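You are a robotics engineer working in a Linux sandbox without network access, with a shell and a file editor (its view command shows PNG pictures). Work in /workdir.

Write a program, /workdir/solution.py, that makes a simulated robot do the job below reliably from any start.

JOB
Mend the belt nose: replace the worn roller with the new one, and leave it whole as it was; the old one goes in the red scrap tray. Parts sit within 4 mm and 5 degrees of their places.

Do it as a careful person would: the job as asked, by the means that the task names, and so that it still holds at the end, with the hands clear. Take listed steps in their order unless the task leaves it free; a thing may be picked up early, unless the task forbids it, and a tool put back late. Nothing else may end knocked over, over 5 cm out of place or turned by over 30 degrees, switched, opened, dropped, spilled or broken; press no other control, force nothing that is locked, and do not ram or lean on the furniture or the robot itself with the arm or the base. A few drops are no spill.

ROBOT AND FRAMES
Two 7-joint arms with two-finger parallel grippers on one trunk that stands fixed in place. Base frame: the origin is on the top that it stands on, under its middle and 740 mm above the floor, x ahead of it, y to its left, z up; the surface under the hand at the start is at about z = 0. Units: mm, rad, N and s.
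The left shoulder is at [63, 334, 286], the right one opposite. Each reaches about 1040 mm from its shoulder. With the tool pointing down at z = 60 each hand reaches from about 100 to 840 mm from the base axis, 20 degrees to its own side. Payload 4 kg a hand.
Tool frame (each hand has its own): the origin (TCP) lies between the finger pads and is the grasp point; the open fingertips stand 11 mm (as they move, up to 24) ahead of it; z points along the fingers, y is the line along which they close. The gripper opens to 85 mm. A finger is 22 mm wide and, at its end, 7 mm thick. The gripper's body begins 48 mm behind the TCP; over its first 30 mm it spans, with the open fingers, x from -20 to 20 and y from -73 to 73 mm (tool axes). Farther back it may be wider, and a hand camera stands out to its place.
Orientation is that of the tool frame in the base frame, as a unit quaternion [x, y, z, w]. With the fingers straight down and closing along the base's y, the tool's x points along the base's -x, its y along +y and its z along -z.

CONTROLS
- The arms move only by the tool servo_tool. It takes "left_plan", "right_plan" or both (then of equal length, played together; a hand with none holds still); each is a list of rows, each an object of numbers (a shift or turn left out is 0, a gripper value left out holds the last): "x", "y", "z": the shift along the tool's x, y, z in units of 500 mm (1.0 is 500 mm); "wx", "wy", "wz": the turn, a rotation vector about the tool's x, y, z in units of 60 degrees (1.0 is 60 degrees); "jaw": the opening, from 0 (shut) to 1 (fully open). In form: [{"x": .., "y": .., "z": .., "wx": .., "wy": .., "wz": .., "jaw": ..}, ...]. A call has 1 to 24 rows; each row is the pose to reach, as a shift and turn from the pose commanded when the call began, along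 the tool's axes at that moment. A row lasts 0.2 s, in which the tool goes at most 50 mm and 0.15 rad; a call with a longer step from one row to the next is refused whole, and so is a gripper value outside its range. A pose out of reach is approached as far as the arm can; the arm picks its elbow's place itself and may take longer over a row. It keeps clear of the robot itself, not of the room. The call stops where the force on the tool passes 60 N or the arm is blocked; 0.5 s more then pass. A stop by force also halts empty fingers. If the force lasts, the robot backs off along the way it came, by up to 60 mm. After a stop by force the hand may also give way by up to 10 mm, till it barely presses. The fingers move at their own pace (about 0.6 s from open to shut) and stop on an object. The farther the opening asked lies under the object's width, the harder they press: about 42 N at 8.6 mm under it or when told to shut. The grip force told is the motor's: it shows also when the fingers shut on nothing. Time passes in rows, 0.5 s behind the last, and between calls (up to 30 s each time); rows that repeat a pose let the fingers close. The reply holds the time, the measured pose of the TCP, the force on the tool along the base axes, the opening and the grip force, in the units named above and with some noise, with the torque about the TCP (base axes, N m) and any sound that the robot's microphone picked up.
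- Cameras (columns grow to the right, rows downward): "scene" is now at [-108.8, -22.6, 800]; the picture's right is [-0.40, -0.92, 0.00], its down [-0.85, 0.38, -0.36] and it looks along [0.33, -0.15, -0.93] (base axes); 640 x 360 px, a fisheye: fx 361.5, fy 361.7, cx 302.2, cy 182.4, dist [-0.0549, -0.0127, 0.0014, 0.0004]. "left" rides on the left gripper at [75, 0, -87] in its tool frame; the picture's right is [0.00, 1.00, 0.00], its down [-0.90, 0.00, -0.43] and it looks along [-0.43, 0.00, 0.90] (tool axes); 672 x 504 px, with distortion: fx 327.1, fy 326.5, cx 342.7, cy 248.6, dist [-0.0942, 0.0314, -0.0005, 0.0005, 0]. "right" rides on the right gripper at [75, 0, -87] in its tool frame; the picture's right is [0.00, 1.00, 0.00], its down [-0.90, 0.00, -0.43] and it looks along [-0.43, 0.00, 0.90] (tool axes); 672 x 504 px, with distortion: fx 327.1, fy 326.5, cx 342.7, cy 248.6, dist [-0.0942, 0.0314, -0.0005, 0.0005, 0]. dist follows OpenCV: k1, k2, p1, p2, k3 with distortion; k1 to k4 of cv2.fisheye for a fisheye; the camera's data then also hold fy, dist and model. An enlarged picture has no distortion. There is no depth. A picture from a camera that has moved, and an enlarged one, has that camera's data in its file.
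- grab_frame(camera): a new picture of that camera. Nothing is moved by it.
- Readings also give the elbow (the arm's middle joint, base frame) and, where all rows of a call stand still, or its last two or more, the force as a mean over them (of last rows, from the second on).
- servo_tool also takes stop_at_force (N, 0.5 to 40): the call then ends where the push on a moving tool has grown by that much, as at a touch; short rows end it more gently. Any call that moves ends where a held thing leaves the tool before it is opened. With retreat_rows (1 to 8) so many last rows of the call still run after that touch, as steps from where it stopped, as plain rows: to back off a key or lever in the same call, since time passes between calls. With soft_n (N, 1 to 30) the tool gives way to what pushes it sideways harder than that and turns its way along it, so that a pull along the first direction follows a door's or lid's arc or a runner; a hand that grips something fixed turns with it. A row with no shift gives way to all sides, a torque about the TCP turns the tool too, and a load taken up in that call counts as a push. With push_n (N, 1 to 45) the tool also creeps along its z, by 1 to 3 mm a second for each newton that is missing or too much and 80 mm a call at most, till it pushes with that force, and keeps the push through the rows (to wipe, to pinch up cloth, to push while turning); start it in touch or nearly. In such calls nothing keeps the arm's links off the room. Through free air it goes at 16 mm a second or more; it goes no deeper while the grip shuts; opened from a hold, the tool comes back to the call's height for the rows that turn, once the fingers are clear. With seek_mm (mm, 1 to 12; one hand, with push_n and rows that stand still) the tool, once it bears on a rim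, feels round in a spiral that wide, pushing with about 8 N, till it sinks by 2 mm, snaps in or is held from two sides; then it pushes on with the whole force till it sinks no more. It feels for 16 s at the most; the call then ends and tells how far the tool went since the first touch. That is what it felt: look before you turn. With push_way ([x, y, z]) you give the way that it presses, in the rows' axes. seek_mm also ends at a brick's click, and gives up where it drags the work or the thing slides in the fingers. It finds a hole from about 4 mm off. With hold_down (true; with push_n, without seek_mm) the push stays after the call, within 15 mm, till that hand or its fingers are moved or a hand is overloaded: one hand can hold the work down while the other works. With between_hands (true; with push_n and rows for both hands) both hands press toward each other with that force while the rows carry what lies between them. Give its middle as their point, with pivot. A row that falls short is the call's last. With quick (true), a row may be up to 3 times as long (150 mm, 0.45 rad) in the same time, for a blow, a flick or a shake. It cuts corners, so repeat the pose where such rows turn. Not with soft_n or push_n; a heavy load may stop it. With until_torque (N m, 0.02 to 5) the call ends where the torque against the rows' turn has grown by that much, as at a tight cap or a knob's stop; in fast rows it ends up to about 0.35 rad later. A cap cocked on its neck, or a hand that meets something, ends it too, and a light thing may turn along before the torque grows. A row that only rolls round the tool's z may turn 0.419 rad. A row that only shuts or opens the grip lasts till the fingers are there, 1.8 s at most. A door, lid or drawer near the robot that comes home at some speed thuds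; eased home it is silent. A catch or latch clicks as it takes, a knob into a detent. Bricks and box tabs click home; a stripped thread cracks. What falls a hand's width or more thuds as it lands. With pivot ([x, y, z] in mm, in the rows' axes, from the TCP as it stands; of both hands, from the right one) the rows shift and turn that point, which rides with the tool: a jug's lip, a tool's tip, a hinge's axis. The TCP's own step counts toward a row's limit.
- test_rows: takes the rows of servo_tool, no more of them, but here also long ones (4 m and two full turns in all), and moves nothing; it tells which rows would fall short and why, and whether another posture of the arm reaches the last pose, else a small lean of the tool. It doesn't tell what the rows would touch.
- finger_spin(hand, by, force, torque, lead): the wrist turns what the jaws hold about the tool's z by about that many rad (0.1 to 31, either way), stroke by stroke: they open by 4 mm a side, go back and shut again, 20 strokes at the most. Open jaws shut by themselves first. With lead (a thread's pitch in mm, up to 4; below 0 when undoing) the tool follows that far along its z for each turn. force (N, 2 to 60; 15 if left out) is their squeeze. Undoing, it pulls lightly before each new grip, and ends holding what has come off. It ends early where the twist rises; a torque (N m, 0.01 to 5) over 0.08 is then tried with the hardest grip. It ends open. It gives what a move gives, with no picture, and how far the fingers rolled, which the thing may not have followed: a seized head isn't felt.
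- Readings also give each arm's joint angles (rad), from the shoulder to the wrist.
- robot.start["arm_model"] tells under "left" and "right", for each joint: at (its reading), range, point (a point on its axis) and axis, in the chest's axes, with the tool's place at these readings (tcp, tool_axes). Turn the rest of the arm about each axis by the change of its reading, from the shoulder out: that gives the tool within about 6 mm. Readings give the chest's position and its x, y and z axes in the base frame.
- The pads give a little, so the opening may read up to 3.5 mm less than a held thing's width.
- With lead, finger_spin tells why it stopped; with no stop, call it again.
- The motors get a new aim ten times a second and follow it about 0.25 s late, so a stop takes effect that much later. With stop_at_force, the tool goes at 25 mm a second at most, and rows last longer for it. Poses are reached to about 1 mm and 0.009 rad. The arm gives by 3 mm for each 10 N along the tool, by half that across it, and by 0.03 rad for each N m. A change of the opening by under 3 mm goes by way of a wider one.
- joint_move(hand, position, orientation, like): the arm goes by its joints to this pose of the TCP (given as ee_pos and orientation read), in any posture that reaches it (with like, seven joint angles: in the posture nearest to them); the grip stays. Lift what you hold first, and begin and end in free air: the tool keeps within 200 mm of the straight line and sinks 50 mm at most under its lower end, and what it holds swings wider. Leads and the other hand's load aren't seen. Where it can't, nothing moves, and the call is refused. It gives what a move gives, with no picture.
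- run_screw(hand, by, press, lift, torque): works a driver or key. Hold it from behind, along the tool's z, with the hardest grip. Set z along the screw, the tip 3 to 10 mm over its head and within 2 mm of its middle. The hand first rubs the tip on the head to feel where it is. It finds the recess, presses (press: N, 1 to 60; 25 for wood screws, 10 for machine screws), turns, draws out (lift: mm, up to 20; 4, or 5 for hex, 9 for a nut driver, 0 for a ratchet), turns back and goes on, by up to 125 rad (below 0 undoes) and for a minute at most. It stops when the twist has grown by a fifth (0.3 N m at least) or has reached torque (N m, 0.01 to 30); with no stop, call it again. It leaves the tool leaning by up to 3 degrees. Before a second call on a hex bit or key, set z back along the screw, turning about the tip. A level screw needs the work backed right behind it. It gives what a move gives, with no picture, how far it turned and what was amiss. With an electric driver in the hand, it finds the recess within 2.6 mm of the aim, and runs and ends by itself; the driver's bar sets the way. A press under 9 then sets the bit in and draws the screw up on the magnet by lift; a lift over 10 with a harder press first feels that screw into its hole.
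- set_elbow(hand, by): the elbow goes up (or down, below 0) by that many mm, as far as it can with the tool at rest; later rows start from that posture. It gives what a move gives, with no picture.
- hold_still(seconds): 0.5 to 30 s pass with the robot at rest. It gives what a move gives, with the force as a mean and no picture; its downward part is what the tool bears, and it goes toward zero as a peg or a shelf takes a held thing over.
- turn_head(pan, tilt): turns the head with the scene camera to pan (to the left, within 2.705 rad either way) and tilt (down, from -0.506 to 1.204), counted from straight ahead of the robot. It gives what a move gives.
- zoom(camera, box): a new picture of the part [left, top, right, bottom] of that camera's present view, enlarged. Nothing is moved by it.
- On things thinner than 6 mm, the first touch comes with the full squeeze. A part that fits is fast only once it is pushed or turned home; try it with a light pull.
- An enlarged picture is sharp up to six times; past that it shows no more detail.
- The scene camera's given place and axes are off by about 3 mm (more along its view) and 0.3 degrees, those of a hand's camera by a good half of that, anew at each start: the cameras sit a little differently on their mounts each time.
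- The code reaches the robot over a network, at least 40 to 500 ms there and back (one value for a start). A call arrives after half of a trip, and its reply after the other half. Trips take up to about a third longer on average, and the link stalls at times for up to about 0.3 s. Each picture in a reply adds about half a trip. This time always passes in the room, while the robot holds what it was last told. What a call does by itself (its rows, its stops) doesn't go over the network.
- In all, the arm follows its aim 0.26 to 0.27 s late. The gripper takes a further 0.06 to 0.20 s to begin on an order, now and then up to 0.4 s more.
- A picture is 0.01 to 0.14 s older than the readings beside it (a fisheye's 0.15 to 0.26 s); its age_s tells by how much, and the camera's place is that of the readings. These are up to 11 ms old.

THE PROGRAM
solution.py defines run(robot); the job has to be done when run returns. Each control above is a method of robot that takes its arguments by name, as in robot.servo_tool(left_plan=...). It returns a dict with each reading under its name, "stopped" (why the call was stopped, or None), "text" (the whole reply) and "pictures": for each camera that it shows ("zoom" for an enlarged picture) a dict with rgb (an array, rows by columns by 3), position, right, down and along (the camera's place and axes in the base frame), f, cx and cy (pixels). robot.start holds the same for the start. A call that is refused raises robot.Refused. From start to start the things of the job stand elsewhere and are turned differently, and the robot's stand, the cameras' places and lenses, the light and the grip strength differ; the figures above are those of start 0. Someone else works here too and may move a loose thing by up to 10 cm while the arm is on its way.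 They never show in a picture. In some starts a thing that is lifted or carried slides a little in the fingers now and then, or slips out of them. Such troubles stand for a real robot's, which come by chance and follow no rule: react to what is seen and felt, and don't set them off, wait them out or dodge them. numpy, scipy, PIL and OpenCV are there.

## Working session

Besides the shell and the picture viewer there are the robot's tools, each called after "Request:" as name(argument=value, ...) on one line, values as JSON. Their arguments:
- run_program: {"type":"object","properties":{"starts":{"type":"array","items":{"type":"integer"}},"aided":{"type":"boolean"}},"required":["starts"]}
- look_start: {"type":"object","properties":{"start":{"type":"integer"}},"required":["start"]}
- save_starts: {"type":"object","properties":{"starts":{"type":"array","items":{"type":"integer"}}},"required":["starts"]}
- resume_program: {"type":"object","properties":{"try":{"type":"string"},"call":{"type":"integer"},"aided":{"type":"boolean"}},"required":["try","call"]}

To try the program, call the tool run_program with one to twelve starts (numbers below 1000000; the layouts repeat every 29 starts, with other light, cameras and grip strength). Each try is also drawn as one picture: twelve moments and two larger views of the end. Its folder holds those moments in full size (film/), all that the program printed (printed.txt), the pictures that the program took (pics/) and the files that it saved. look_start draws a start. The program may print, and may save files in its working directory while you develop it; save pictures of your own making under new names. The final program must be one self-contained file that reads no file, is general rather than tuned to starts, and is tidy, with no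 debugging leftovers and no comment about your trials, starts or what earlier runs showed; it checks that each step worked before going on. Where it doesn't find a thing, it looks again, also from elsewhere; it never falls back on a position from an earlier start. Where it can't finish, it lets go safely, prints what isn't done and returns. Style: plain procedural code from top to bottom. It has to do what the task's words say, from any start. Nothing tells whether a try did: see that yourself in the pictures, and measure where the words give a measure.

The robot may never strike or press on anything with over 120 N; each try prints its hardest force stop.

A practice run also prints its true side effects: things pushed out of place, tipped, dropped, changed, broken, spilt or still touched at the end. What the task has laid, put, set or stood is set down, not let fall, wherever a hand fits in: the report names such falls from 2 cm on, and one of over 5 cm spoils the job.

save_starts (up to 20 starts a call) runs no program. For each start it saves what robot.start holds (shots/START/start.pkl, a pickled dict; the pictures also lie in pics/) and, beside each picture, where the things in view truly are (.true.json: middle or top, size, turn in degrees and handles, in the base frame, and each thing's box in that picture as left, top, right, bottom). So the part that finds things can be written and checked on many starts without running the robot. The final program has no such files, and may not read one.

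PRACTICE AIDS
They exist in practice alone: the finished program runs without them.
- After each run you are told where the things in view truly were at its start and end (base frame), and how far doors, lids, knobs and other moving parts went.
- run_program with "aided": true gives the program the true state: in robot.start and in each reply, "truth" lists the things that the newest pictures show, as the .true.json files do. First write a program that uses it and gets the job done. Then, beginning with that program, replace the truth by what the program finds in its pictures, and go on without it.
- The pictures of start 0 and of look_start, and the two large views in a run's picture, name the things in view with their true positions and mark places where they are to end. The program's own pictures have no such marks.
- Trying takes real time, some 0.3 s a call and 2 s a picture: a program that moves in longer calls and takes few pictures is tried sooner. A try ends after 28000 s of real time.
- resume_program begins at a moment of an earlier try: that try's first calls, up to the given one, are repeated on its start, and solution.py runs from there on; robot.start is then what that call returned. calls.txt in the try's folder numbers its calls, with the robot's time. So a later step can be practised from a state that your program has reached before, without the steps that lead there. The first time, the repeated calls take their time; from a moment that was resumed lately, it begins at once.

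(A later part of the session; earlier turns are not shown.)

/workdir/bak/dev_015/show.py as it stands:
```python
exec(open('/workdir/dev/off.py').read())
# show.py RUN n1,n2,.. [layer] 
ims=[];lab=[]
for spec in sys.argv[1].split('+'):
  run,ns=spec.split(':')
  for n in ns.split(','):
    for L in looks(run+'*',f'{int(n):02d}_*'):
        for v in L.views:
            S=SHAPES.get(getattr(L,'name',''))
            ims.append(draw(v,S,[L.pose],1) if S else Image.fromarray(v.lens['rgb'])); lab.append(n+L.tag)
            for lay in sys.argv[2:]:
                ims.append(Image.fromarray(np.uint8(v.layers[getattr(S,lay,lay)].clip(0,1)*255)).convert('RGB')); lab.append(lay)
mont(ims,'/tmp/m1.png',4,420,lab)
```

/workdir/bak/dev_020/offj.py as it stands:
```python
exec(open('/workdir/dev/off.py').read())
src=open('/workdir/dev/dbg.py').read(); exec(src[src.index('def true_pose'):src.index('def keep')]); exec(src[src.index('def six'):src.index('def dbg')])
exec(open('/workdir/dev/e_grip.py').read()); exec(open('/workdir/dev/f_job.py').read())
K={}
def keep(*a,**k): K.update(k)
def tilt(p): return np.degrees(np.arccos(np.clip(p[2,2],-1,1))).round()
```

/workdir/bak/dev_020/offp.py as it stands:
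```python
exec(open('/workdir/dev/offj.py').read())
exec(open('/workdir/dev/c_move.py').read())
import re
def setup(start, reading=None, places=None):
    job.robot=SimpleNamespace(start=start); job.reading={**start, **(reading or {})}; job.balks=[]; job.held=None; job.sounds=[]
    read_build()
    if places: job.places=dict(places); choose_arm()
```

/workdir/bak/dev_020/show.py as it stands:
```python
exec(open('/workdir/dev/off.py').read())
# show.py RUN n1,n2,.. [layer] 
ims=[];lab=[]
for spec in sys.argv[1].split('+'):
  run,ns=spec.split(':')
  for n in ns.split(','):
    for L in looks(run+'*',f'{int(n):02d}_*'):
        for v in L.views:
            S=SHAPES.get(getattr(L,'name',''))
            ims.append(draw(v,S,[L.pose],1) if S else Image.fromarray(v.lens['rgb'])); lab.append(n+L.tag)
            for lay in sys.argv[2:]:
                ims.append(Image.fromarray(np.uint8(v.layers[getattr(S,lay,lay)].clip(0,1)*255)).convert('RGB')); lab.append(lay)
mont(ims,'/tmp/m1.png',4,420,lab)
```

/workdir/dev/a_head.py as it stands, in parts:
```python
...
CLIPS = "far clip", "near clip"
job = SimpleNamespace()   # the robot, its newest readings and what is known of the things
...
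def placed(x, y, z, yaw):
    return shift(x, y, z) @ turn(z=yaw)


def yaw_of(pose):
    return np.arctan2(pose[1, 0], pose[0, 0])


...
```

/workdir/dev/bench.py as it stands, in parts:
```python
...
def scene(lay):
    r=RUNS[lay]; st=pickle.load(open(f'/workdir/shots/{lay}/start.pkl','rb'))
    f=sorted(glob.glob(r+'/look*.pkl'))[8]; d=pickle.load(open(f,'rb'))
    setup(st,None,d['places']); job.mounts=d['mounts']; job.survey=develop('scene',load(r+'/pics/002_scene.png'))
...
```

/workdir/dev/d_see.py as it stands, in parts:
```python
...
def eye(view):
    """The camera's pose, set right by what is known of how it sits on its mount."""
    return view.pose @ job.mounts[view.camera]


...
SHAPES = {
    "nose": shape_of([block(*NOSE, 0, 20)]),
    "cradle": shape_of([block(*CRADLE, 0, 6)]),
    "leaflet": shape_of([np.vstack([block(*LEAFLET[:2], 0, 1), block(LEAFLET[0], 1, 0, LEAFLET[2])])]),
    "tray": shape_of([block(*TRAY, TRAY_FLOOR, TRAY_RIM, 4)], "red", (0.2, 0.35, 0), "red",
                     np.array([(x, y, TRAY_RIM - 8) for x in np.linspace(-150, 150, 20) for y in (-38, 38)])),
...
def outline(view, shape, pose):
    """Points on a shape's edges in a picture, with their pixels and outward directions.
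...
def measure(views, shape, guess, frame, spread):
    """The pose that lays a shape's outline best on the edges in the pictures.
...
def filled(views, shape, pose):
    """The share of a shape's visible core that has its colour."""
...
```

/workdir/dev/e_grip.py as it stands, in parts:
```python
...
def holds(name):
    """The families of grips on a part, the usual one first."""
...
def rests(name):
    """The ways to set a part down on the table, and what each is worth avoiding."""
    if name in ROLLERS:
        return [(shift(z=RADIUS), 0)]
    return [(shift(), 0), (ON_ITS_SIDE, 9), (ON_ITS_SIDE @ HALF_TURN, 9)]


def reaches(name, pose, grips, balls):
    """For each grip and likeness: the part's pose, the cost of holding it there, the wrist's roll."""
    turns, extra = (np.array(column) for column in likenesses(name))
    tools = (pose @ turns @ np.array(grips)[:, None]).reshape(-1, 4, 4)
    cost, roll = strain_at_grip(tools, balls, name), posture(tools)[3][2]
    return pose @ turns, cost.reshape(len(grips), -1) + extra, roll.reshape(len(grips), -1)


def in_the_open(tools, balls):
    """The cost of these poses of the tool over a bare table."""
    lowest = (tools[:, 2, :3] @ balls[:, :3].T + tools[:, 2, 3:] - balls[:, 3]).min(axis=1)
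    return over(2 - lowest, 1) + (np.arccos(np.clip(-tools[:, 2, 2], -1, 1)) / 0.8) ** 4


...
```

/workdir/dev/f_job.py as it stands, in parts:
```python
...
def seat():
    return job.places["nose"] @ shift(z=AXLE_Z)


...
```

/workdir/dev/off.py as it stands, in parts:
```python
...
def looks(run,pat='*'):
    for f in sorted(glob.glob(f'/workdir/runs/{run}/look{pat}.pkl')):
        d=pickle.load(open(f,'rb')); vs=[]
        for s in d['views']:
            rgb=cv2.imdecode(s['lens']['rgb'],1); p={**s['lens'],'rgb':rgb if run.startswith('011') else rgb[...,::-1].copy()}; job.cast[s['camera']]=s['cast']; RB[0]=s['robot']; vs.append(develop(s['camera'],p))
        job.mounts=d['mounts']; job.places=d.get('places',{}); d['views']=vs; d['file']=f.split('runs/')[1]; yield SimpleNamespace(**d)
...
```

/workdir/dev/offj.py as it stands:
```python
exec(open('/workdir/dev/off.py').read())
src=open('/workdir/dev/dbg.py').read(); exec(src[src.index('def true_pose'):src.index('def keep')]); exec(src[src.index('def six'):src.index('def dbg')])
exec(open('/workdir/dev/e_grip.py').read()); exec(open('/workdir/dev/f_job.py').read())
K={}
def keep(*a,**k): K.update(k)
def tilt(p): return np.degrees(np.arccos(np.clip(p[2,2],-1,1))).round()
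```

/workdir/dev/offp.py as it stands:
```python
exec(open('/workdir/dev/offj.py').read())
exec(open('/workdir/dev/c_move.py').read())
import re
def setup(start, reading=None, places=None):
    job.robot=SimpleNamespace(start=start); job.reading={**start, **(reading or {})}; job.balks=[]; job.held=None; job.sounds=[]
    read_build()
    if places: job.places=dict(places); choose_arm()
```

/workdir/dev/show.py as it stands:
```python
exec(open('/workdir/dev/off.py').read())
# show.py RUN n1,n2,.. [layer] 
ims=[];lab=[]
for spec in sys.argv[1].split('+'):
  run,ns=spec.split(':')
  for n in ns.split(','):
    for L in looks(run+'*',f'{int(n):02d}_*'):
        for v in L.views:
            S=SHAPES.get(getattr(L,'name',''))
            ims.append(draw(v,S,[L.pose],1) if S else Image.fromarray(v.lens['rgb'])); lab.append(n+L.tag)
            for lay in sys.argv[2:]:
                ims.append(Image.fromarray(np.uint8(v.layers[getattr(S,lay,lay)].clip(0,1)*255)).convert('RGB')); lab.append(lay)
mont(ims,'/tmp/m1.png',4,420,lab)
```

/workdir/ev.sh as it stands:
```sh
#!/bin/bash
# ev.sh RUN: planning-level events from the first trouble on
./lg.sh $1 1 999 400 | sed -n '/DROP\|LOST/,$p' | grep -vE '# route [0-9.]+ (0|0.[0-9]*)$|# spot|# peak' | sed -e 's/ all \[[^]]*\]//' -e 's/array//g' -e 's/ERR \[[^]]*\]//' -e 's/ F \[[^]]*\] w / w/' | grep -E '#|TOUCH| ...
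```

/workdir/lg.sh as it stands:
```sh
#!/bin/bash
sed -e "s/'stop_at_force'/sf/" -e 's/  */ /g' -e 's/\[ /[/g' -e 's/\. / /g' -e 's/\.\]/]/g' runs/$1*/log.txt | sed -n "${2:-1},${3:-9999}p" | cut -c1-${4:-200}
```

Request:
run_program(starts=[232,233,234,235,236,237,238,242,243,244,245,246], aided=true)

```text
start 232: the program ran to its end; ended at 474 s after 226 calls; force stops 0; side effects: none; picture: runs/023_start232/film.png
truly, at the start (base frame, mm): new roller middle [50.0, -178.0, 18.0], turned -124.0 degrees; keeper clip middle [94.0, -214.0, 71.0], turned -45.0 degrees; keeper clip middle [281.0, -401.0, 71.0], turned -45.0 degrees; worn roller middle [187.0, -308.0, 40.0], turned -45.0 degrees; red scrap tray top [393.0, -491.0, 4.0], turned -45.0 degrees; scrap tray middle [393.0, -491.0, 15.0], turned -45.0 degrees; leaflet middle [318.0, -26.0, 133.0], turned -34.0 degrees
truly, at the end (base frame, mm): new roller middle [188.0, -308.0, 40.0], turned 135.0 degrees; keeper clip middle [94.0, -214.0, 71.0], turned -45.0 degrees; keeper clip middle [281.0, -401.0, 71.0], turned -45.0 degrees; worn roller middle [392.0, -489.0, 22.0], turned 45.0 degrees; red scrap tray top [393.0, -491.0, 4.0], turned -45.0 degrees; scrap tray middle [393.0, -491.0, 15.0], turned -45.0 degrees; leaflet middle [318.0, -26.0, 133.0], turned -34.0 degrees
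The belt nose is mended and the worn roller is in the scrap tray.

start 233: the program ran to its end; ended at 440 s after 207 calls; force stops 0; side effects: none; picture: runs/023_start233/film.png
truly, at the start (base frame, mm): new roller middle [189.0, -156.0, 18.0], turned 155.0 degrees; keeper clip middle [94.0, -214.0, 71.0], turned -45.0 degrees; keeper clip middle [281.0, -401.0, 71.0], turned -45.0 degrees; worn roller middle [187.0, -308.0, 40.0], turned -45.0 degrees; red scrap tray top [393.0, -491.0, 4.0], turned -45.0 degrees; leaflet middle [380.0, -68.0, 133.0], turned -45.0 degrees; scrap tray middle [393.0, -491.0, 15.0], turned -45.0 degrees
truly, at the end (base frame, mm): new roller middle [188.0, -307.0, 40.0], turned 135.0 degrees; keeper clip middle [94.0, -214.0, 71.0], turned -45.0 degrees; keeper clip middle [281.0, -401.0, 71.0], turned -45.0 degrees; worn roller middle [394.0, -491.0, 22.0], turned -135.0 degrees; red scrap tray top [393.0, -491.0, 4.0], turned -45.0 degrees; leaflet middle [381.0, -67.0, 133.0], turned -45.0 degrees; scrap tray middle [393.0, -491.0, 15.0], turned -45.0 degrees
The belt nose is mended and the worn roller is in the scrap tray.

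start 234: the program ran to its end; ended at 656 s after 302 calls; force stops 0; side effects: none; picture: runs/023_start234/film.png
truly, at the start (base frame, mm): new roller middle [40.0, -202.0, 18.0], turned -127.0 degrees; keeper clip middle [94.0, -214.0, 71.0], turned -45.0 degrees; keeper clip middle [281.0, -401.0, 71.0], turned -45.0 degrees; worn roller middle [187.0, -308.0, 40.0], turned -45.0 degrees; red scrap tray top [393.0, -491.0, 4.0], turned -45.0 degrees; leaflet middle [357.0, -126.0, 133.0], turned -46.0 degrees; scrap tray middle [393.0, -491.0, 15.0], turned -45.0 degrees
truly, at the end (base frame, mm): new roller middle [188.0, -308.0, 40.0], turned 135.0 degrees; keeper clip middle [94.0, -214.0, 71.0], turned 135.0 degrees; keeper clip middle [281.0, -401.0, 71.0], turned -45.0 degrees; worn roller middle [392.0, -488.0, 22.0], turned -135.0 degrees; red scrap tray top [393.0, -491.0, 4.0], turned -45.0 degrees; leaflet middle [357.0, -126.0, 133.0], turned -46.0 degrees; scrap tray middle [393.0, -491.0, 15.0], turned -45.0 degrees
The belt nose is mended and the worn roller is in the scrap tray.

start 235: the program ran to its end; ended at 377 s after 194 calls; force stops 0; side effects: none; picture: runs/023_start235/film.png
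truly, at the start (base frame, mm): new roller middle [9.0, -188.0, 18.0], turned 43.0 degrees; keeper clip middle [94.0, -214.0, 71.0], turned -45.0 degrees; keeper clip middle [281.0, -401.0, 71.0], turned -45.0 degrees; worn roller middle [187.0, -308.0, 40.0], turned -45.0 degrees; red scrap tray top [393.0, -491.0, 4.0], turned -45.0 degrees; leaflet middle [286.0, -38.0, 133.0], turned -44.0 degrees; scrap tray middle [393.0, -491.0, 15.0], turned -45.0 degrees
truly, at the end (base frame, mm): new roller middle [188.0, -308.0, 40.0], turned -45.0 degrees; keeper clip middle [94.0, -214.0, 71.0], turned -45.0 degrees; keeper clip middle [281.0, -401.0, 71.0], turned -45.0 degrees; worn roller middle [395.0, -491.0, 22.0], turned -135.0 degrees; red scrap tray top [393.0, -491.0, 4.0], turned -45.0 degrees; leaflet middle [286.0, -38.0, 133.0], turned -44.0 degrees; scrap tray middle [393.0, -491.0, 15.0], turned -45.0 degrees
solution.py:983: RuntimeWarning: invalid value encountered in arccos
  dbg('grip', name, 'direct' if best.direct else 'DETOUR', best.kind.width, best.kind.gape, 'at', best.grip[:3, 3], 'dir', (best.grip[:3, 2] * 10).round(), 'lean', np.degrees(np.arccos(-(best.pose @ best.grip)[2, 2])).round(), 'all', np.array([o.cost for o in options]).clip(0, 99), best.cost.round(2))
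The belt nose is mended and the worn roller is in the scrap tray.

start 236: the program ran to its end; ended at 445 s after 226 calls; force stops 0; side effects: none; picture: runs/023_start236/film.png
truly, at the start (base frame, mm): new roller middle [18.0, -110.0, 30.0], turned 45.0 degrees; keeper clip middle [94.0, -214.0, 71.0], turned -45.0 degrees; keeper clip middle [281.0, -401.0, 71.0], turned -45.0 degrees; worn roller middle [187.0, -308.0, 40.0], turned -45.0 degrees; red scrap tray top [393.0, -491.0, 4.0], turned -45.0 degrees; leaflet middle [428.0, -66.0, 133.0], turned -50.0 degrees; scrap tray middle [393.0, -491.0, 15.0], turned -45.0 degrees
truly, at the end (base frame, mm): new roller middle [188.0, -307.0, 40.0], turned -45.0 degrees; keeper clip middle [94.0, -214.0, 71.0], turned -45.0 degrees; keeper clip middle [281.0, -401.0, 71.0], turned -45.0 degrees; worn roller middle [395.0, -490.0, 22.0], turned -135.0 degrees; red scrap tray top [393.0, -491.0, 4.0], turned -45.0 degrees; leaflet middle [428.0, -66.0, 133.0], turned -50.0 degrees; scrap tray middle [393.0, -491.0, 15.0], turned -45.0 degrees
The belt nose is mended and the worn roller is in the scrap tray.

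start 237: the program ran to its end; ended at 280 s after 157 calls; force stops 0; side effects: none; picture: runs/023_start237/film.png
truly, at the start (base frame, mm): new roller middle [37.0, -91.0, 30.0], turned -135.0 degrees; keeper clip middle [94.0, -214.0, 71.0], turned -45.0 degrees; keeper clip middle [281.0, -401.0, 71.0], turned -45.0 degrees; worn roller middle [187.0, -308.0, 40.0], turned -45.0 degrees; red scrap tray top [393.0, -491.0, 4.0], turned -45.0 degrees; leaflet middle [460.0, -106.0, 133.0], turned -40.0 degrees; scrap tray middle [393.0, -491.0, 15.0], turned -45.0 degrees
truly, at the end (base frame, mm): new roller middle [37.0, -91.0, 30.0], turned -135.0 degrees; keeper clip middle [174.0, -136.0, 17.0], turned -110.0 degrees; keeper clip middle [283.0, -248.0, 17.0], turned -70.0 degrees; worn roller middle [195.0, -315.0, 51.0], turned -45.0 degrees; red scrap tray top [393.0, -491.0, 4.0], turned -45.0 degrees; leaflet middle [460.0, -106.0, 133.0], turned -40.0 degrees; scrap tray middle [393.0, -491.0, 15.0], turned -45.0 degrees
Stopped: there is no room to set the worn roller down. Not done: put the worn roller in the tray; fit the new roller; put the clips back on.

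start 238: the program ran to its end; ended at 313 s after 145 calls; force stops 0; side effects: none; picture: runs/023_start238/film.png
truly, at the start (base frame, mm): new roller middle [66.0, -167.0, 18.0], turned -147.0 degrees; keeper clip middle [94.0, -214.0, 71.0], turned -45.0 degrees; keeper clip middle [281.0, -401.0, 71.0], turned -45.0 degrees; worn roller middle [187.0, -308.0, 40.0], turned -45.0 degrees; red scrap tray top [392.0, -491.0, 4.0], turned -45.0 degrees; leaflet middle [428.0, -96.0, 133.0], turned -41.0 degrees; scrap tray middle [392.0, -491.0, 15.0], turned -45.0 degrees
truly, at the end (base frame, mm): new roller middle [188.0, -308.0, 40.0], turned 135.0 degrees; keeper clip middle [94.0, -214.0, 71.0], turned -45.0 degrees; keeper clip middle [281.0, -401.0, 71.0], turned -45.0 degrees; worn roller middle [393.0, -489.0, 22.0], turned -135.0 degrees; red scrap tray top [392.0, -491.0, 4.0], turned -45.0 degrees; leaflet middle [428.0, -96.0, 133.0], turned -41.0 degrees; scrap tray middle [392.0, -491.0, 15.0], turned -45.0 degrees
The belt nose is mended and the worn roller is in the scrap tray.

start 242: the program ran to its end; ended at 144 s after 74 calls; force stops 0; side effects: none; picture: runs/023_start242/film.png
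truly, at the start (base frame, mm): new roller middle [18.0, -110.0, 30.0], turned 45.0 degrees; keeper clip middle [94.0, -214.0, 71.0], turned -45.0 degrees; keeper clip middle [281.0, -401.0, 71.0], turned -45.0 degrees; worn roller middle [187.0, -308.0, 40.0], turned -45.0 degrees; red scrap tray top [392.0, -491.0, 4.0], turned -45.0 degrees; leaflet middle [357.0, -55.0, 133.0], turned -38.0 degrees; scrap tray middle [392.0, -491.0, 15.0], turned -45.0 degrees
truly, at the end (base frame, mm): new roller middle [18.0, -110.0, 30.0], turned 45.0 degrees; keeper clip middle [237.0, -172.0, 17.0], turned -149.0 degrees; keeper clip middle [361.0, -322.0, 17.0], turned -30.0 degrees; worn roller middle [187.0, -308.0, 40.0], turned -45.0 degrees; red scrap tray top [392.0, -491.0, 4.0], turned -45.0 degrees; leaflet middle [357.0, -55.0, 133.0], turned -38.0 degrees; scrap tray middle [392.0, -491.0, 15.0], turned -45.0 degrees
Stopped: the hand can't get at the near clip. Not done: take the clips off; put the worn roller in the tray; fit the new roller; put the clips back on.

start 243: the program ran to its end; ended at 287 s after 143 calls; force stops 0; side effects: none; picture: runs/023_start243/film.png
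truly, at the start (base frame, mm): new roller middle [385.0, 477.0, 30.0], turned -45.0 degrees; keeper clip middle [281.0, 401.0, 71.0], turned -135.0 degrees; keeper clip middle [94.0, 214.0, 71.0], turned -135.0 degrees; worn roller middle [187.0, 308.0, 40.0], turned -135.0 degrees; red scrap tray top [253.0, 225.0, 4.0], turned 133.0 degrees; leaflet middle [492.0, 141.0, 133.0], turned -123.0 degrees; scrap tray middle [253.0, 225.0, 15.0], turned 133.0 degrees
truly, at the end (base frame, mm): new roller middle [188.0, 308.0, 40.0], turned -135.0 degrees; keeper clip middle [281.0, 401.0, 71.0], turned -135.0 degrees; keeper clip middle [94.0, 214.0, 71.0], turned -135.0 degrees; worn roller middle [253.0, 225.0, 22.0], turned -136.0 degrees; red scrap tray top [253.0, 225.0, 4.0], turned 133.0 degrees; leaflet middle [492.0, 141.0, 133.0], turned -123.0 degrees; scrap tray middle [253.0, 225.0, 15.0], turned 133.0 degrees
The belt nose is mended and the worn roller is in the scrap tray.

start 244: the program ran to its end; ended at 468 s after 211 calls; force stops 0; side effects: none; picture: runs/023_start244/film.png
truly, at the start (base frame, mm): new roller middle [18.0, -110.0, 30.0], turned 45.0 degrees; keeper clip middle [94.0, -214.0, 71.0], turned -45.0 degrees; keeper clip middle [281.0, -401.0, 71.0], turned -45.0 degrees; worn roller middle [187.0, -308.0, 40.0], turned -45.0 degrees; red scrap tray top [392.0, -491.0, 4.0], turned -45.0 degrees; leaflet middle [488.0, -110.0, 133.0], turned -42.0 degrees; scrap tray middle [392.0, -491.0, 15.0], turned -45.0 degrees
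truly, at the end (base frame, mm): new roller middle [188.0, -308.0, 40.0], turned -45.0 degrees; keeper clip middle [94.0, -214.0, 71.0], turned -45.0 degrees; keeper clip middle [281.0, -401.0, 71.0], turned -45.0 degrees; worn roller middle [388.0, -484.0, 22.0], turned -135.0 degrees; red scrap tray top [392.0, -491.0, 4.0], turned -45.0 degrees; leaflet middle [488.0, -110.0, 133.0], turned -42.0 degrees; scrap tray middle [392.0, -491.0, 15.0], turned -45.0 degrees
The belt nose is mended and the worn roller is in the scrap tray.

start 245: the program ran to its end; ended at 438 s after 196 calls; force stops 0; side effects: none; picture: runs/023_start245/film.png
truly, at the start (base frame, mm): new roller middle [18.0, -110.0, 30.0], turned 45.0 degrees; keeper clip middle [94.0, -214.0, 71.0], turned -45.0 degrees; keeper clip middle [281.0, -401.0, 71.0], turned -45.0 degrees; worn roller middle [187.0, -308.0, 40.0], turned -45.0 degrees; red scrap tray top [392.0, -491.0, 4.0], turned -45.0 degrees; leaflet middle [477.0, -112.0, 133.0], turned -39.0 degrees; scrap tray middle [392.0, -491.0, 15.0], turned -45.0 degrees
truly, at the end (base frame, mm): new roller middle [188.0, -307.0, 40.0], turned -45.0 degrees; keeper clip middle [94.0, -214.0, 71.0], turned -45.0 degrees; keeper clip middle [281.0, -401.0, 71.0], turned -45.0 degrees; worn roller middle [389.0, -486.0, 22.0], turned -135.0 degrees; red scrap tray top [393.0, -492.0, 4.0], turned -45.0 degrees; leaflet middle [477.0, -112.0, 133.0], turned -39.0 degrees; scrap tray middle [393.0, -492.0, 15.0], turned -45.0 degrees
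The belt nose is mended and the worn roller is in the scrap tray.

start 246: the program ran to its end; ended at 328 s after 173 calls; force stops 0; side effects: none; picture: runs/023_start246/film.png
truly, at the start (base frame, mm): new roller middle [18.0, -110.0, 30.0], turned 45.0 degrees; keeper clip middle [94.0, -214.0, 71.0], turned -45.0 degrees; keeper clip middle [281.0, -401.0, 71.0], turned -45.0 degrees; worn roller middle [187.0, -308.0, 40.0], turned -45.0 degrees; red scrap tray top [392.0, -491.0, 4.0], turned -45.0 degrees; leaflet middle [388.0, -52.0, 133.0], turned -35.0 degrees; scrap tray middle [392.0, -491.0, 15.0], turned -45.0 degrees
truly, at the end (base frame, mm): new roller middle [188.0, -308.0, 40.0], turned -45.0 degrees; keeper clip middle [94.0, -214.0, 71.0], turned -45.0 degrees; keeper clip middle [281.0, -401.0, 71.0], turned -45.0 degrees; worn roller middle [393.0, -490.0, 22.0], turned -135.0 degrees; red scrap tray top [392.0, -491.0, 4.0], turned -45.0 degrees; leaflet middle [388.0, -52.0, 133.0], turned -35.0 degrees; scrap tray middle [392.0, -491.0, 15.0], turned -45.0 degrees
The belt nose is mended and the worn roller is in the scrap tray.
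```

```bash
cd /workdir && ./ev.sh 023_start242; echo; ./ev.sh 023_start237; python3 dev/show.py '023_start242:13,14,15+023_start237:16,17,18,19'
```

```text
 # DROP near clip 4 12 [149.6 -218.3 69.2]
t=92.0 [202.4 -211.3 103.5] e=1.6/0.007 w19.9 0.2 [keep [237 -172 17] -149.0 180]
 # LOST near clip
 # tumbles [([240.2, -172.4, 16 ]), ([238.1, -172 , 21.9])] 2 [129.7 128.5 124.7 122.8 122.8 122.5] [177.8 177 168.8 147.9 143.5 171.8]
 # 13 fit near clip sr d [1.6 -7 27.2 -158 -0 -0.3] sup [42 52 53] fill 0.31  
 # 14 fit near clip sr d [0.5 0.4 0.5 -0.6 -0.7 -0.7] sup [94 98 96] fill 0.34  
 # tumbles [([240.2, -172.4, 16 ]), ([238.3, -172 , 21.6])] 2 [130.5 129.2 125.9 125.7 125.6 123.8] [177.8 178.1 171.5 175.4 175.2 169.1]
 # 15 fit near clip sr d [1.4 -3.6 8.9 0 -0.1 -0 ] sup [48 41 46] fill 0.41  
 # 16 fit near clip sr d [-0.2 0.4 0.5 -0.6 2.7 -0 ] sup [95 91 91] fill 0.34  
 # tumbles [([757.4, -197.1, 16 ]), ([758.6, -197.4, 14.9])] 1 [18 18 17.9 17.9 17.8 17.3] [136.7 137.2 138.9 139.1 139.1 139 ]
 # 17 fit near clip sr d [0.1 -0.3 6.1 0 1 -0.2] sup [2 7 1] fill 0.22  
 # 18 fit near clip sr d [0.4 -0.1 0.7 -0.4 0.2 1.2] sup [12 14 11] fill 0.37  
 # tumbles [([237.5, -173.6, 16 ]), ([237.2, -172.8, 25.9])] 2 [130.4 125.9 125.9 125.6 124.3 124.2] [179.4 175.6 175.5 170.4 173.6 167.3]
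 # 19 fit near clip sr d [-0.1 -8.7 20.8 -0 174.7 34 ] sup [51 39 40] fill 0.47  
 # 20 fit near clip sr d [0.3 0.3 -0.2 -0.1 -2.6 -1.7] sup [96 99 94] fill 0.47  
 # tumbles [([238 , -173.8, 16 ]), ([237.4, -172.9, 25.3])] 2 [129.5 128.4 127.9 126.5 125.8 124.6] [175 175.5 178 171.2 175.2 174.5]
 # 21 fit near clip sr d [1.6 0.1 2.3 0 1.6 -0.3] sup [39 19 34] fill 0.5  
 # 22 fit near clip sr d [0.8 0.4 2.2 1.1 1.3 -0.9] sup [97 98 93] fill 0.62  
 # grip near clip DETOUR 49.0 61 at [0 7.3 -14.6] dir [-0 -3 10] lean 18.0 303.55

 # DROP far clip 1 8 [296.2 -405.6 73.6]
t=56.8 [333.9 -385.1 105.5] e=2.1/0.002 w20.0 0.1 [keep [302 -409 25] -45.0 0]
 # LOST far clip
 # tumbles [([305.4, -407.1, 16.1]), ([307.1, -400.8, 36.2])] 2 [47.5 46.7 45.6 45.1 45 44.7] [10.3 4.2 15.9 11.8 16.8 126.4]
 # 10 fit far clip sr d [0.5 0.2 2.8 0 0 -1.9] sup [82 76 79] fill 0.66  
 # grip far clip DETOUR 32.0 42 at [-0 -11.4 43.6] dir [0 4 -9] lean 24.0 7.83
 # 11 fit far clip sr d [-0.9 0.1 -0.1 0 0 0 ] sup [89 93 95] fill 0.69  
 # grip far clip DETOUR 32.0 42 at [-0 -11.4 43.6] dir [0 4 -9] lean 24.0 7.84
t=81.7 [310.9 -415.8 95.9] e=1.2/0.000 w31.8 22.3 {sf: 25} [keep in hand [0.7 -0 29.1] tilt 0]
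 # park [282.9 -247.9 0 ] 20.0 1.76 3.59
 # park [242.9 -167.9 0 ] 40.0 2.52 4.82
 # park [482.9 -587.9 0 ] 40.0 2.55 4.44
 # park [402.9 -647.9 0 ] 20.0 2.6 4.57
 # 12 fit far clip held sr d [-0.3 0.2 0.1 0.6 -0.1 0.1] sup [83 56 82] fill 0.94  
 # 13 fit far clip held sr d [-0.3 0.2 0.1 0.8 -0.1 0.1] sup [83 55 82] fill 0.94  
t=96.3 [286.7 -256.9 44 ] e=7.0/0.005 w31.8 21.6 {sf: 3} TOUCH 
 # lowered [0.5 0.6 -0.4 0.3 -0.2 -0.1] ['heard: pop']
t=98.9 [286.9 -258 43.7] e=0.0/0.000 w42.1 0.0 {'jaw': 42} [keep [283 -248 17] -70.0 0]
 # 14 fit far clip sr d [-0.2 0.5 -0.1 0 0 -0.2] sup [98 98 98] fill 1.0  
 # grip near clip direct 14.0 36 at [7.8 0 44.5] dir [-4 0 -9] lean 24.0 0.42
 # 15 fit near clip sr d [-0.2 -0.5 -0.7 0 0 0.1] sup [80 95 91] fill 0.96  
 # grip near clip direct 14.0 36 at [7.8 0 44.5] dir [-4 0 -9] lean 24.0 0.42
t=115.5 [99.8 -208.5 118.2] e=0.5/0.003 w14.2 21.4 {sf: 25} ['heard: pop'] [keep in hand [3.8 -0.3 28.1] tilt 0]
 # park [173.9 -134.5 0 ] -20.0 1.14 2.94
 # park [253.9 -174.5 0 ] -60.0 1.66 4.4
 # park [353.9 -314.5 0 ] -20.0 2.79 4.59
 # 16 fit near clip held sr d [0.3 0.2 0 0.1 -1.6 -0.1] sup [81 78 75] fill 0.9  
t=128.0 [182 -137.7 44.7] e=7.4/0.005 w14.2 22.0 {sf: 3} TOUCH 
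 # lowered [-0.6 -0.5 0.3 -0.2 -0.1 -0.1] ['heard: pop', 'heard: pop']
t=130.3 [182 -138.7 44.5] e=0.0/0.000 w36.0 0.0 {'jaw': 36} [keep [174 -136 17] -110.0 0]
 # 17 fit near clip sr d [-0.1 -0.9 -0.2 0 0 -0.2] sup [87 94 91] fill 1.0  
 # grip worn roller direct 36.0 48 at [0 0 7] dir [0 0 -10] lean 28.0 2.67
 # 18 fit worn roller sr d [0 -0 -1.6 0 -0 -0 ] sup [48 92 87] fill 0.94  
 # grip worn roller direct 36.0 48 at [0 0 7] dir [0 0 -10] lean 28.0 2.67
t=161.8 [188.8 -305.2 89.3] e=0.3/0.004 w35.8 21.7 {sf: 25} [worn in hand [0.7 -0.4 4.7] tilt 1]
 # DROP worn roller 0 25 [186.6 -307.5 83.5]
 # LOST worn roller
 # 19 fit worn roller sr d [-3.1 -3.9 10.3 0 0 -0.9] sup [60 94 72] fill 0.98  
 # grip worn roller direct 36.0 48 at [4.5 0 10 ] dir [-4 0 -9] lean 27.0 2.81
 # 20 fit worn roller sr d [11.7 -0 -8.1 0 0 0.1] sup [42 69 23] fill 0.94  
 # grip worn roller direct 36.0 48 at [6.1 0 13.7] dir [-4 0 -9] lean 24.0 4.75
t=208.3 [206 -324.2 78.9] e=1.8/0.005 w34.9 21.7 {sf: 25} [worn in hand [-24.2 0.2 5.1] tilt 60]
t=214.9 [382.1 -482.3 127.6] e=1.5/0.003 w34.9 22.0 [worn in hand [-24 -0 5.4] tilt 64]
 # 21 fit worn roller held sr d [-2 -0.6 15.9 -0 -3.9 -0.3] sup [46 52 46] fill 0.88  
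 # 22 fit tray sr d [0.4 -0.8 0 0 0 -0.1] sup [67 88 87] fill 0.94  
t=223.9 [388 -494.6 29.5] e=15.8/0.002 w34.9 21.8 {sf: 6} TOUCH 
 # lowered [-1 0.3 8.8 -0.1 0 0.1] ['heard: pop', 'heard: pop']
 # 23 fit worn roller held sr d [-6.4 -0.1 3.9 -0 3.7 -0.1] sup [87 92 90] fill 0.91  
 # 24 fit tray sr d [-0 -0 0 0 0 -0] sup [67 89 89] fill 0.95  
t=234.7 [382.3 -499.4 29.7] e=19.0/0.001 w34.9 21.9 {sf: 6} TOUCH 
 # lowered [-0.5 -0.3 12 0.1 -0.1 -0 ] ['heard: pop', 'heard: pop']
 # 25 fit worn roller held sr d [0.3 -0.1 0.1 -0.1 0.1 -0 ] sup [93 95 94] fill 0.92  
 # 26 fit tray sr d [-0 -0 0 0 0 -0] sup [69 89 89] fill 0.94  
t=245.4 [383 -499.2 29.5] e=18.9/0.001 w34.9 21.8 {sf: 6} TOUCH 
 # lowered [-0.4 0.2 11.9 0.1 0 -0 ] ['heard: pop', 'heard: pop']
 # 27 fit worn roller held sr d [0 -0.3 0 -0.1 -0.1 -0 ] sup [92 95 94] fill 0.92  
 # 28 fit tray sr d [-0 -0 0 0 0 -0] sup [69 89 89] fill 0.94  
t=255.6 [383.4 -499.6 29.6] e=19.1/0.002 w34.9 21.9 {sf: 6} TOUCH 
 # lowered [-0.6 0.6 12 -0.1 -0 -0 ] ['heard: pop', 'heard: pop']
t=266.6 [212.2 -330.7 61.2] e=1.5/0.002 w34.9 21.6 [worn in hand [-22.6 0.3 8.1] tilt 63]
 # 29 fit worn roller held sr d [-1 0.2 -2.4 -0.1 -7.4 0.3] sup [90 91 94] fill 0.94  
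t=270.0 [211.7 -331 50.7] e=50.7/0.002 w34.9 21.9 {sf: 6} TOUCH [worn in hand [-21.9 -0.3 9.4] tilt 62]
t=272.1 [211.5 -331.7 51 ] e=0.0/0.000 w48.7 0.1 {'jaw': 48} [worn [195 -315 51] -45.0 61]
```

View /tmp/m1.png

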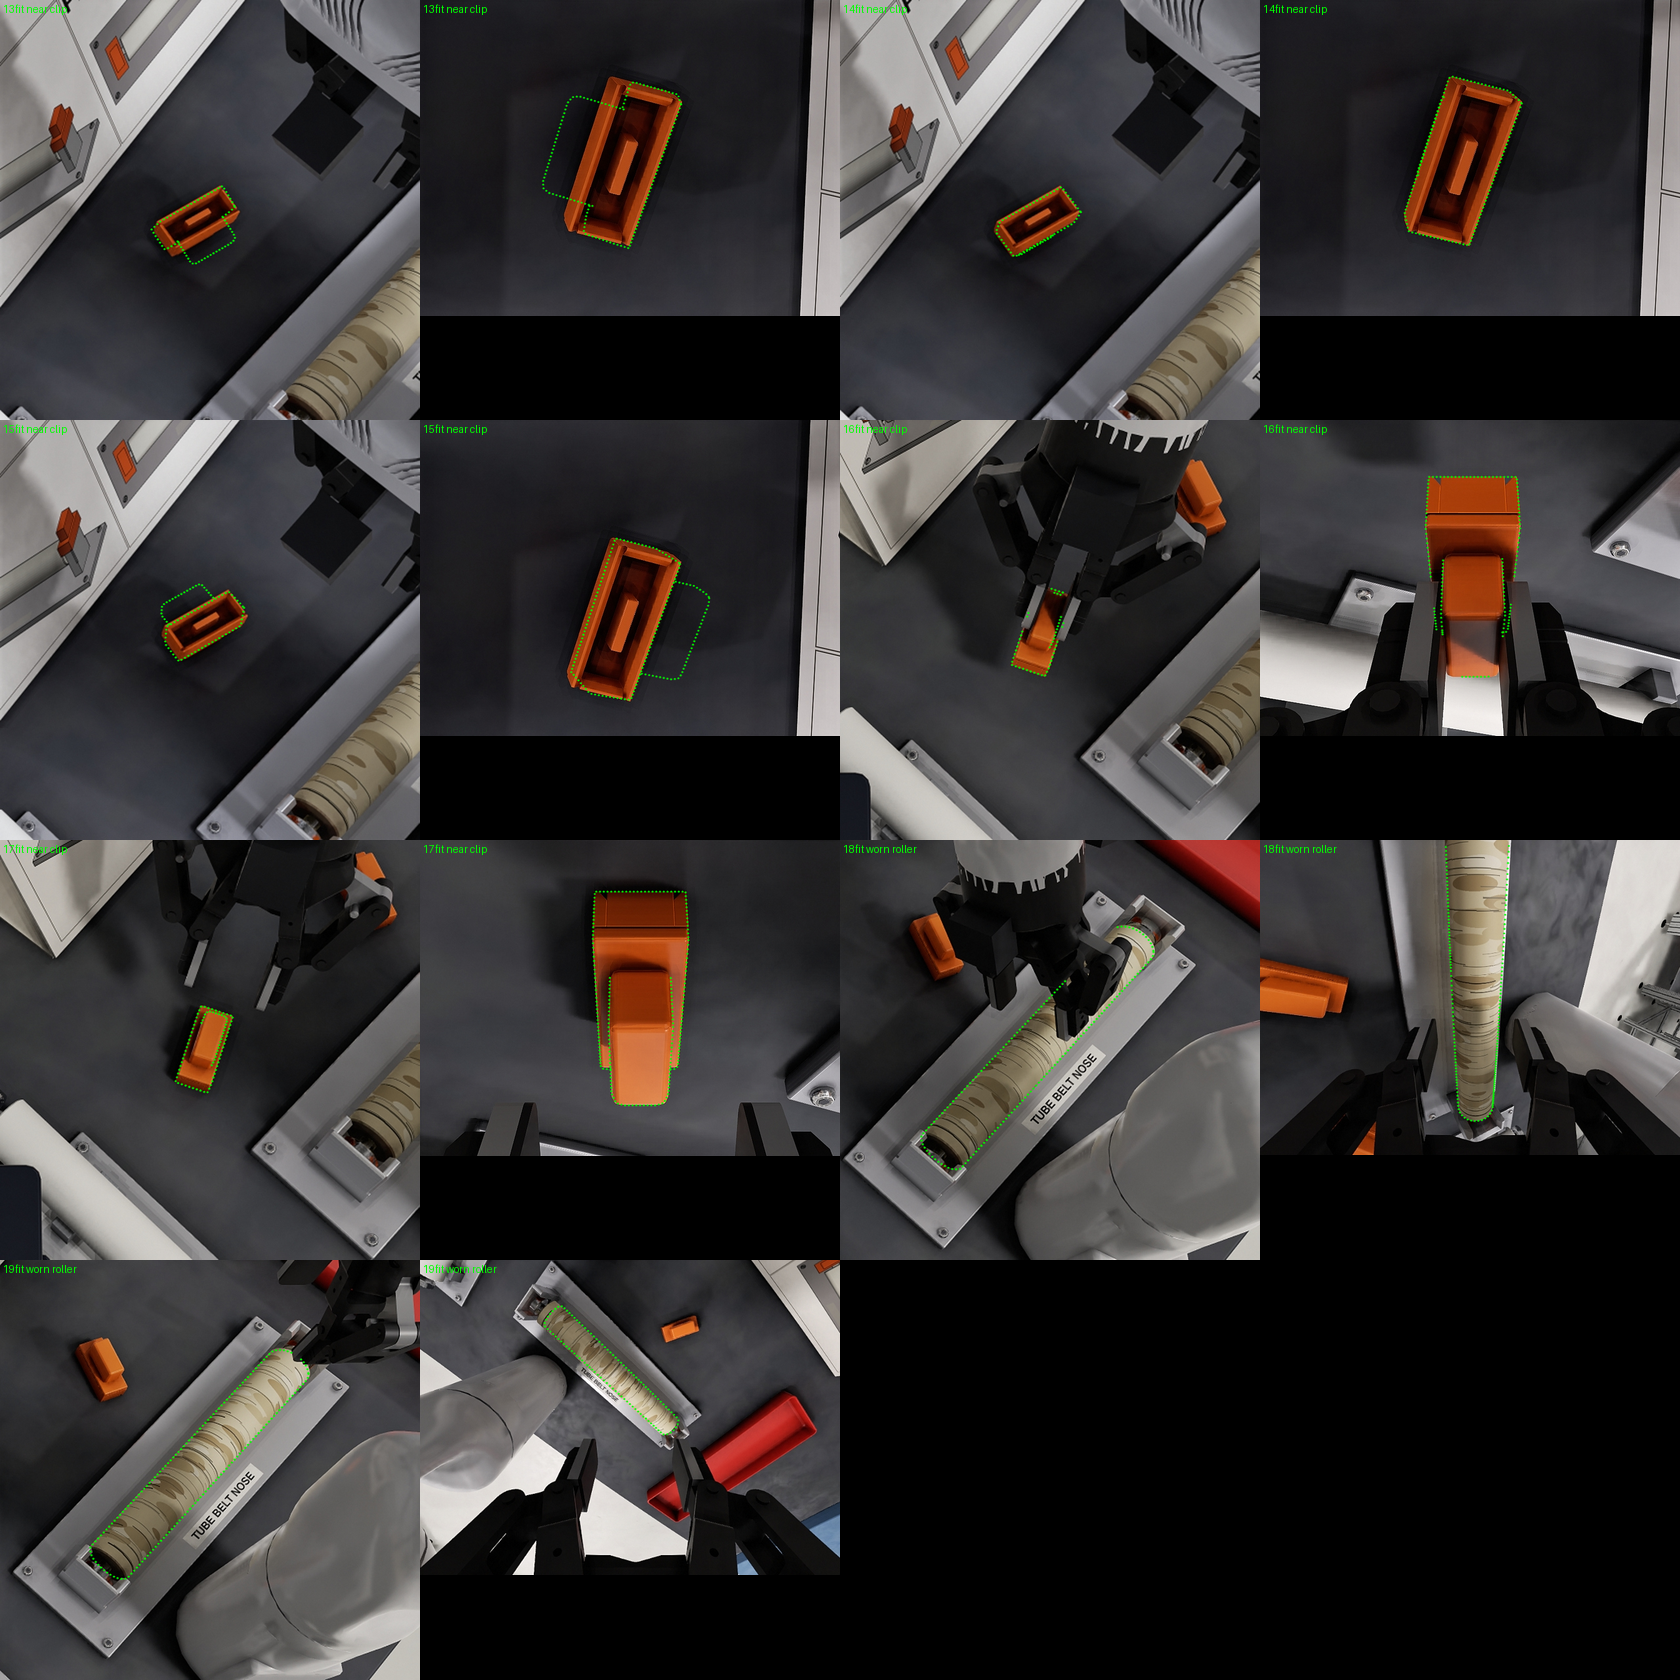

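```bash
cd /workdir && cat > /tmp/t.py <<'EOF'
import sys; sys.argv=['x','[]']
__name__='x'
exec(open('/workdir/dev/offp.py').read())
for L in looks('023_start237','19_*'):
    for g in L.guesses:
        p,s=measure(L.views,SHAPES[WORN],g,placed(*g[:3,3],yaw_of(g)),L.spread); print(g[:3,3],p[:3,3],(s[:3]*100).round(),filled(L.views,SHAPES[WORN],p))
    g=seat(); p,s=measure(L.views,SHAPES[WORN],g,g,L.spread); print(g[:3,3],p[:3,3],(s[:3]*100).round(),filled(L.views,SHAPES[WORN],p))
    for v in L.views:
        print(v.camera,eye(v)[:3,3], len(outline(v,SHAPES[WORN],np.linalg.inv(eye(v))@p)[0]))
exec(open('/workdir/dev/bench.py').read())
for L in looks('023_start242','22_*'): pose=L.pose; pl=L.places
scene(10); job.places=pl; name=CLIPS[1]; job.places[name]=pose; print(pose.round(2))
for kind in holds(name)[2:]:
    poses,here,roll=reaches(name,pose,kind.grips,kind.balls); here=here.min(1)
    on=np.min([in_the_open(rest@kind.grips,kind.balls)+e for rest,e in rests(name)],axis=0)
    for k in np.argsort(here+on)[:3]: print(kind.width,kind.grips[k][:3,3],(kind.grips[k][:3,2]*10).round(),here[k].round(1),on[k].round(1))
    if kind.width==49:
        for k in range(0,360,2):
            if min(here[k],on[k])<50 and k%6==0: print('   ',k//6*6,here[k:k+6].round(0),on[k:k+6].round(0))
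EOF
python3 /tmp/t.py | head -70
```

```text
[ 187.6 -313.    18. ] [ 190.5 -310.7   20.6] [41. 80. 36.] 0.9669421487603306
[ 188.1 -311.5   24. ] [ 192.2 -312.2   28.1] [54. 93. 68.] 0.9752066115702479
[ 188.7 -310.    30. ] [ 186.9 -306.7   34.2] [54. 94. 68.] 0.9669421487603306
[ 189.6 -307.5   40. ] [ 188.2 -307.5   39. ] [56. 97. 76.] 0.9752066115702479
[ 187.1 -307.    40. ] [ 188.1 -307.4   39. ] [53. 97. 76.] 0.9752066115702479
scene [-105.4    2.6  802.8] 163
right [ 215.2 -236.7  323. ] 108
[[   0.5   -0.9   -0.   236.8]
 [  -0.9   -0.5    0.1 -172.4]
 [  -0.1   -0.    -1.    36.1]
 [   0.     0.     0.     1. ]]
32.0 [ 0.  28.1 29.8] [ -0. -10.  -0.] 7416.0 9.0
32.0 [ -0.  -28.1  29.8] [ 0. 10. -0.] 7419.0 9.0
32.0 [ 0.  23.1 29.8] [ -0. -10.  -0.] 7531.7 9.0
49.0 [ -0.   -7.3 -14.6] [ 0.  3. 10.] 280.9 14.6
49.0 [  0.    7.3 -14.6] [-0. -3. 10.] 283.9 14.6
49.0 [ -0.   -6.1 -10.8] [ 0.  3. 10.] 275.0 24.5
    0 [19. 16. 29. 26. 41. 38.] [2043. 2043. 2112. 2112. 2183. 2183.]
    30 [1978. 1981. 1872. 1875. 1762. 1765.] [10. 10. 10. 10. 12. 12.]
    36 [3354. 3357. 3251. 3254. 3071. 3074.] [10. 10. 10. 10. 11. 11.]
    42 [4114. 4117. 4122. 4125. 4089. 4092.] [ 9.  9.  9.  9. 10. 10.]
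    48 [4022. 4025. 3948. 3951. 3848. 3851.] [9. 9. 9. 9. 9. 9.]
    54 [3628. 3631. 3520. 3523. 3460. 3463.] [9. 9. 9. 9. 9. 9.]
    60 [3722. 3725. 3555. 3558. 3435. 3438.] [9. 9. 9. 9. 9. 9.]
    66 [3273. 3276. 3342. 3345. 3248. 3251.] [9. 9. 9. 9. 9. 9.]
    72 [3141. 3144. 3283. 3286. 3253. 3256.] [9. 9. 9. 9. 9. 9.]
    78 [2930. 2927. 3080. 3077. 3154. 3157.] [9. 9. 9. 9. 9. 9.]
    84 [3003. 3000. 3108. 3105. 3090. 3087.] [9. 9. 9. 9. 9. 9.]
    90 [4032. 4029. 4074. 4071. 4089. 4086.] [9. 9. 9. 9. 9. 9.]
    96 [6176. 6173. 6125. 6122. 6062. 6059.] [9. 9. 9. 9. 9. 9.]
    102 [11718. 11715. 11579. 11576. 11435. 11432.] [9. 9. 9. 9. 9. 9.]
    108 [20619. 20616. 20300. 20297. 19973. 19970.] [9. 9. 9. 9. 9. 9.]
    114 [32102. 32099. 31537. 31534. 30976. 30973.] [9. 9. 9. 9. 9. 9.]
    120 [45670. 45667. 44845. 44842. 44008. 44005.] [10. 10. 10. 10. 10. 10.]
    126 [60491. 60488. 59325. 59322. 58202. 58199.] [10. 10. 10. 10. 12. 12.]
    132 [76206. 76203. 74744. 74741. 73305. 73302.] [ 1.  1.  6.  6. 13. 13.]
    138 [92136. 92133. 90342. 90339. 88566. 88563.] [ 1.  1.  3.  3. 15. 15.]
    144 [107980. 107977. 105978. 105975. 104029. 104026.] [ 0.  0.  1.  1. 15. 15.]
    150 [123338. 123335. 121012. 121009. 118715. 118712.] [ 0.  0.  0.  0. 11. 11.]
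    156 [136327. 136324. 133679. 133676. 131067. 131064.] [0. 0. 0. 0. 7. 7.]
    162 [147302. 147299. 144438. 144435. 141613. 141610.] [0. 0. 0. 0. 4. 4.]
    168 [155444. 155441. 152417. 152414. 149430. 149427.] [0. 0. 0. 0. 1. 1.]
    174 [160484. 160481. 157355. 157352. 154269. 154266.] [0. 0. 0. 0. 0. 0.]
    180 [162262. 162262. 159099. 159099. 155982. 155982.] [0. 0. 0. 0. 0. 0.]
    186 [160481. 160484. 157352. 157355. 154266. 154269.] [0. 0. 0. 0. 0. 0.]
    192 [155441. 155444. 152414. 152417. 149427. 149430.] [0. 0. 0. 0. 1. 1.]
    198 [147299. 147302. 144435. 144438. 141610. 141613.] [0. 0. 0. 0. 4. 4.]
    204 [136324. 136327. 133676. 133679. 131064. 131067.] [0. 0. 0. 0. 7. 7.]
    210 [123335. 123338. 121009. 121012. 118712. 118715.] [ 0.  0.  0.  0. 11. 11.]
    216 [107977. 107980. 105975. 105978. 104026. 104029.] [ 0.  0.  1.  1. 15. 15.]
    222 [92133. 92136. 90339. 90342. 88563. 88566.] [ 1.  1.  3.  3. 20. 20.]
    228 [76179. 76182. 74705. 74708. 73246. 73249.] [ 1.  1.  6.  6. 24. 24.]
    234 [60426. 60429. 59277. 59280. 58143. 58146.] [ 2.  2. 10. 10. 12. 12.]
    240 [45608. 45611. 44784. 44787. 43971. 43974.] [10. 10. 10. 10. 10. 10.]
    246 [32135. 32138. 31543. 31546. 30959. 30962.] [9. 9. 9. 9. 9. 9.]
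    252 [20434. 20437. 20122. 20125. 19813. 19816.] [9. 9. 9. 9. 9. 9.]
    258 [13634. 13637. 13489. 13492. 13352. 13355.] [9. 9. 9. 9. 9. 9.]
    264 [10259. 10262. 10192. 10195. 10119. 10122.] [9. 9. 9. 9. 9. 9.]
    270 [7306. 7309. 7348. 7351. 7362. 7365.] [9. 9. 9. 9. 9. 9.]
    276 [5476. 5479. 5602. 5605. 5605. 5608.] [9. 9. 9. 9. 9. 9.]
    282 [4603. 4606. 4796. 4799. 4903. 4900.] [9. 9. 9. 9. 9. 9.]
    288 [4052. 4049. 4222. 4219. 4246. 4243.] [9. 9. 9. 9. 9. 9.]
    294 [3488. 3485. 3695. 3692. 3673. 3670.] [9. 9. 9. 9. 9. 9.]
    300 [3577. 3574. 3513. 3510. 3425. 3422.] [9. 9. 9. 9. 9. 9.]
    306 [3535. 3532. 3427. 3424. 3368. 3365.] [9. 9. 9. 9. 9. 9.]
    312 [3929. 3926. 3856. 3853. 3757. 3754.] [9. 9. 9. 9. 9. 9.]
    318 [4022. 4019. 4031. 4028. 3999. 3996.] [ 9.  9.  9.  9. 10. 10.]
    324 [3263. 3260. 3161. 3158. 2982. 2979.] [10. 10. 10. 10. 11. 11.]
    330 [1898. 1895. 1813. 1810. 1726. 1723.] [10. 10. 10. 10. 12. 12.]
    336 [928. 925. 881. 878. 837. 834.] [11. 11. 11. 11. 14. 14.]
```

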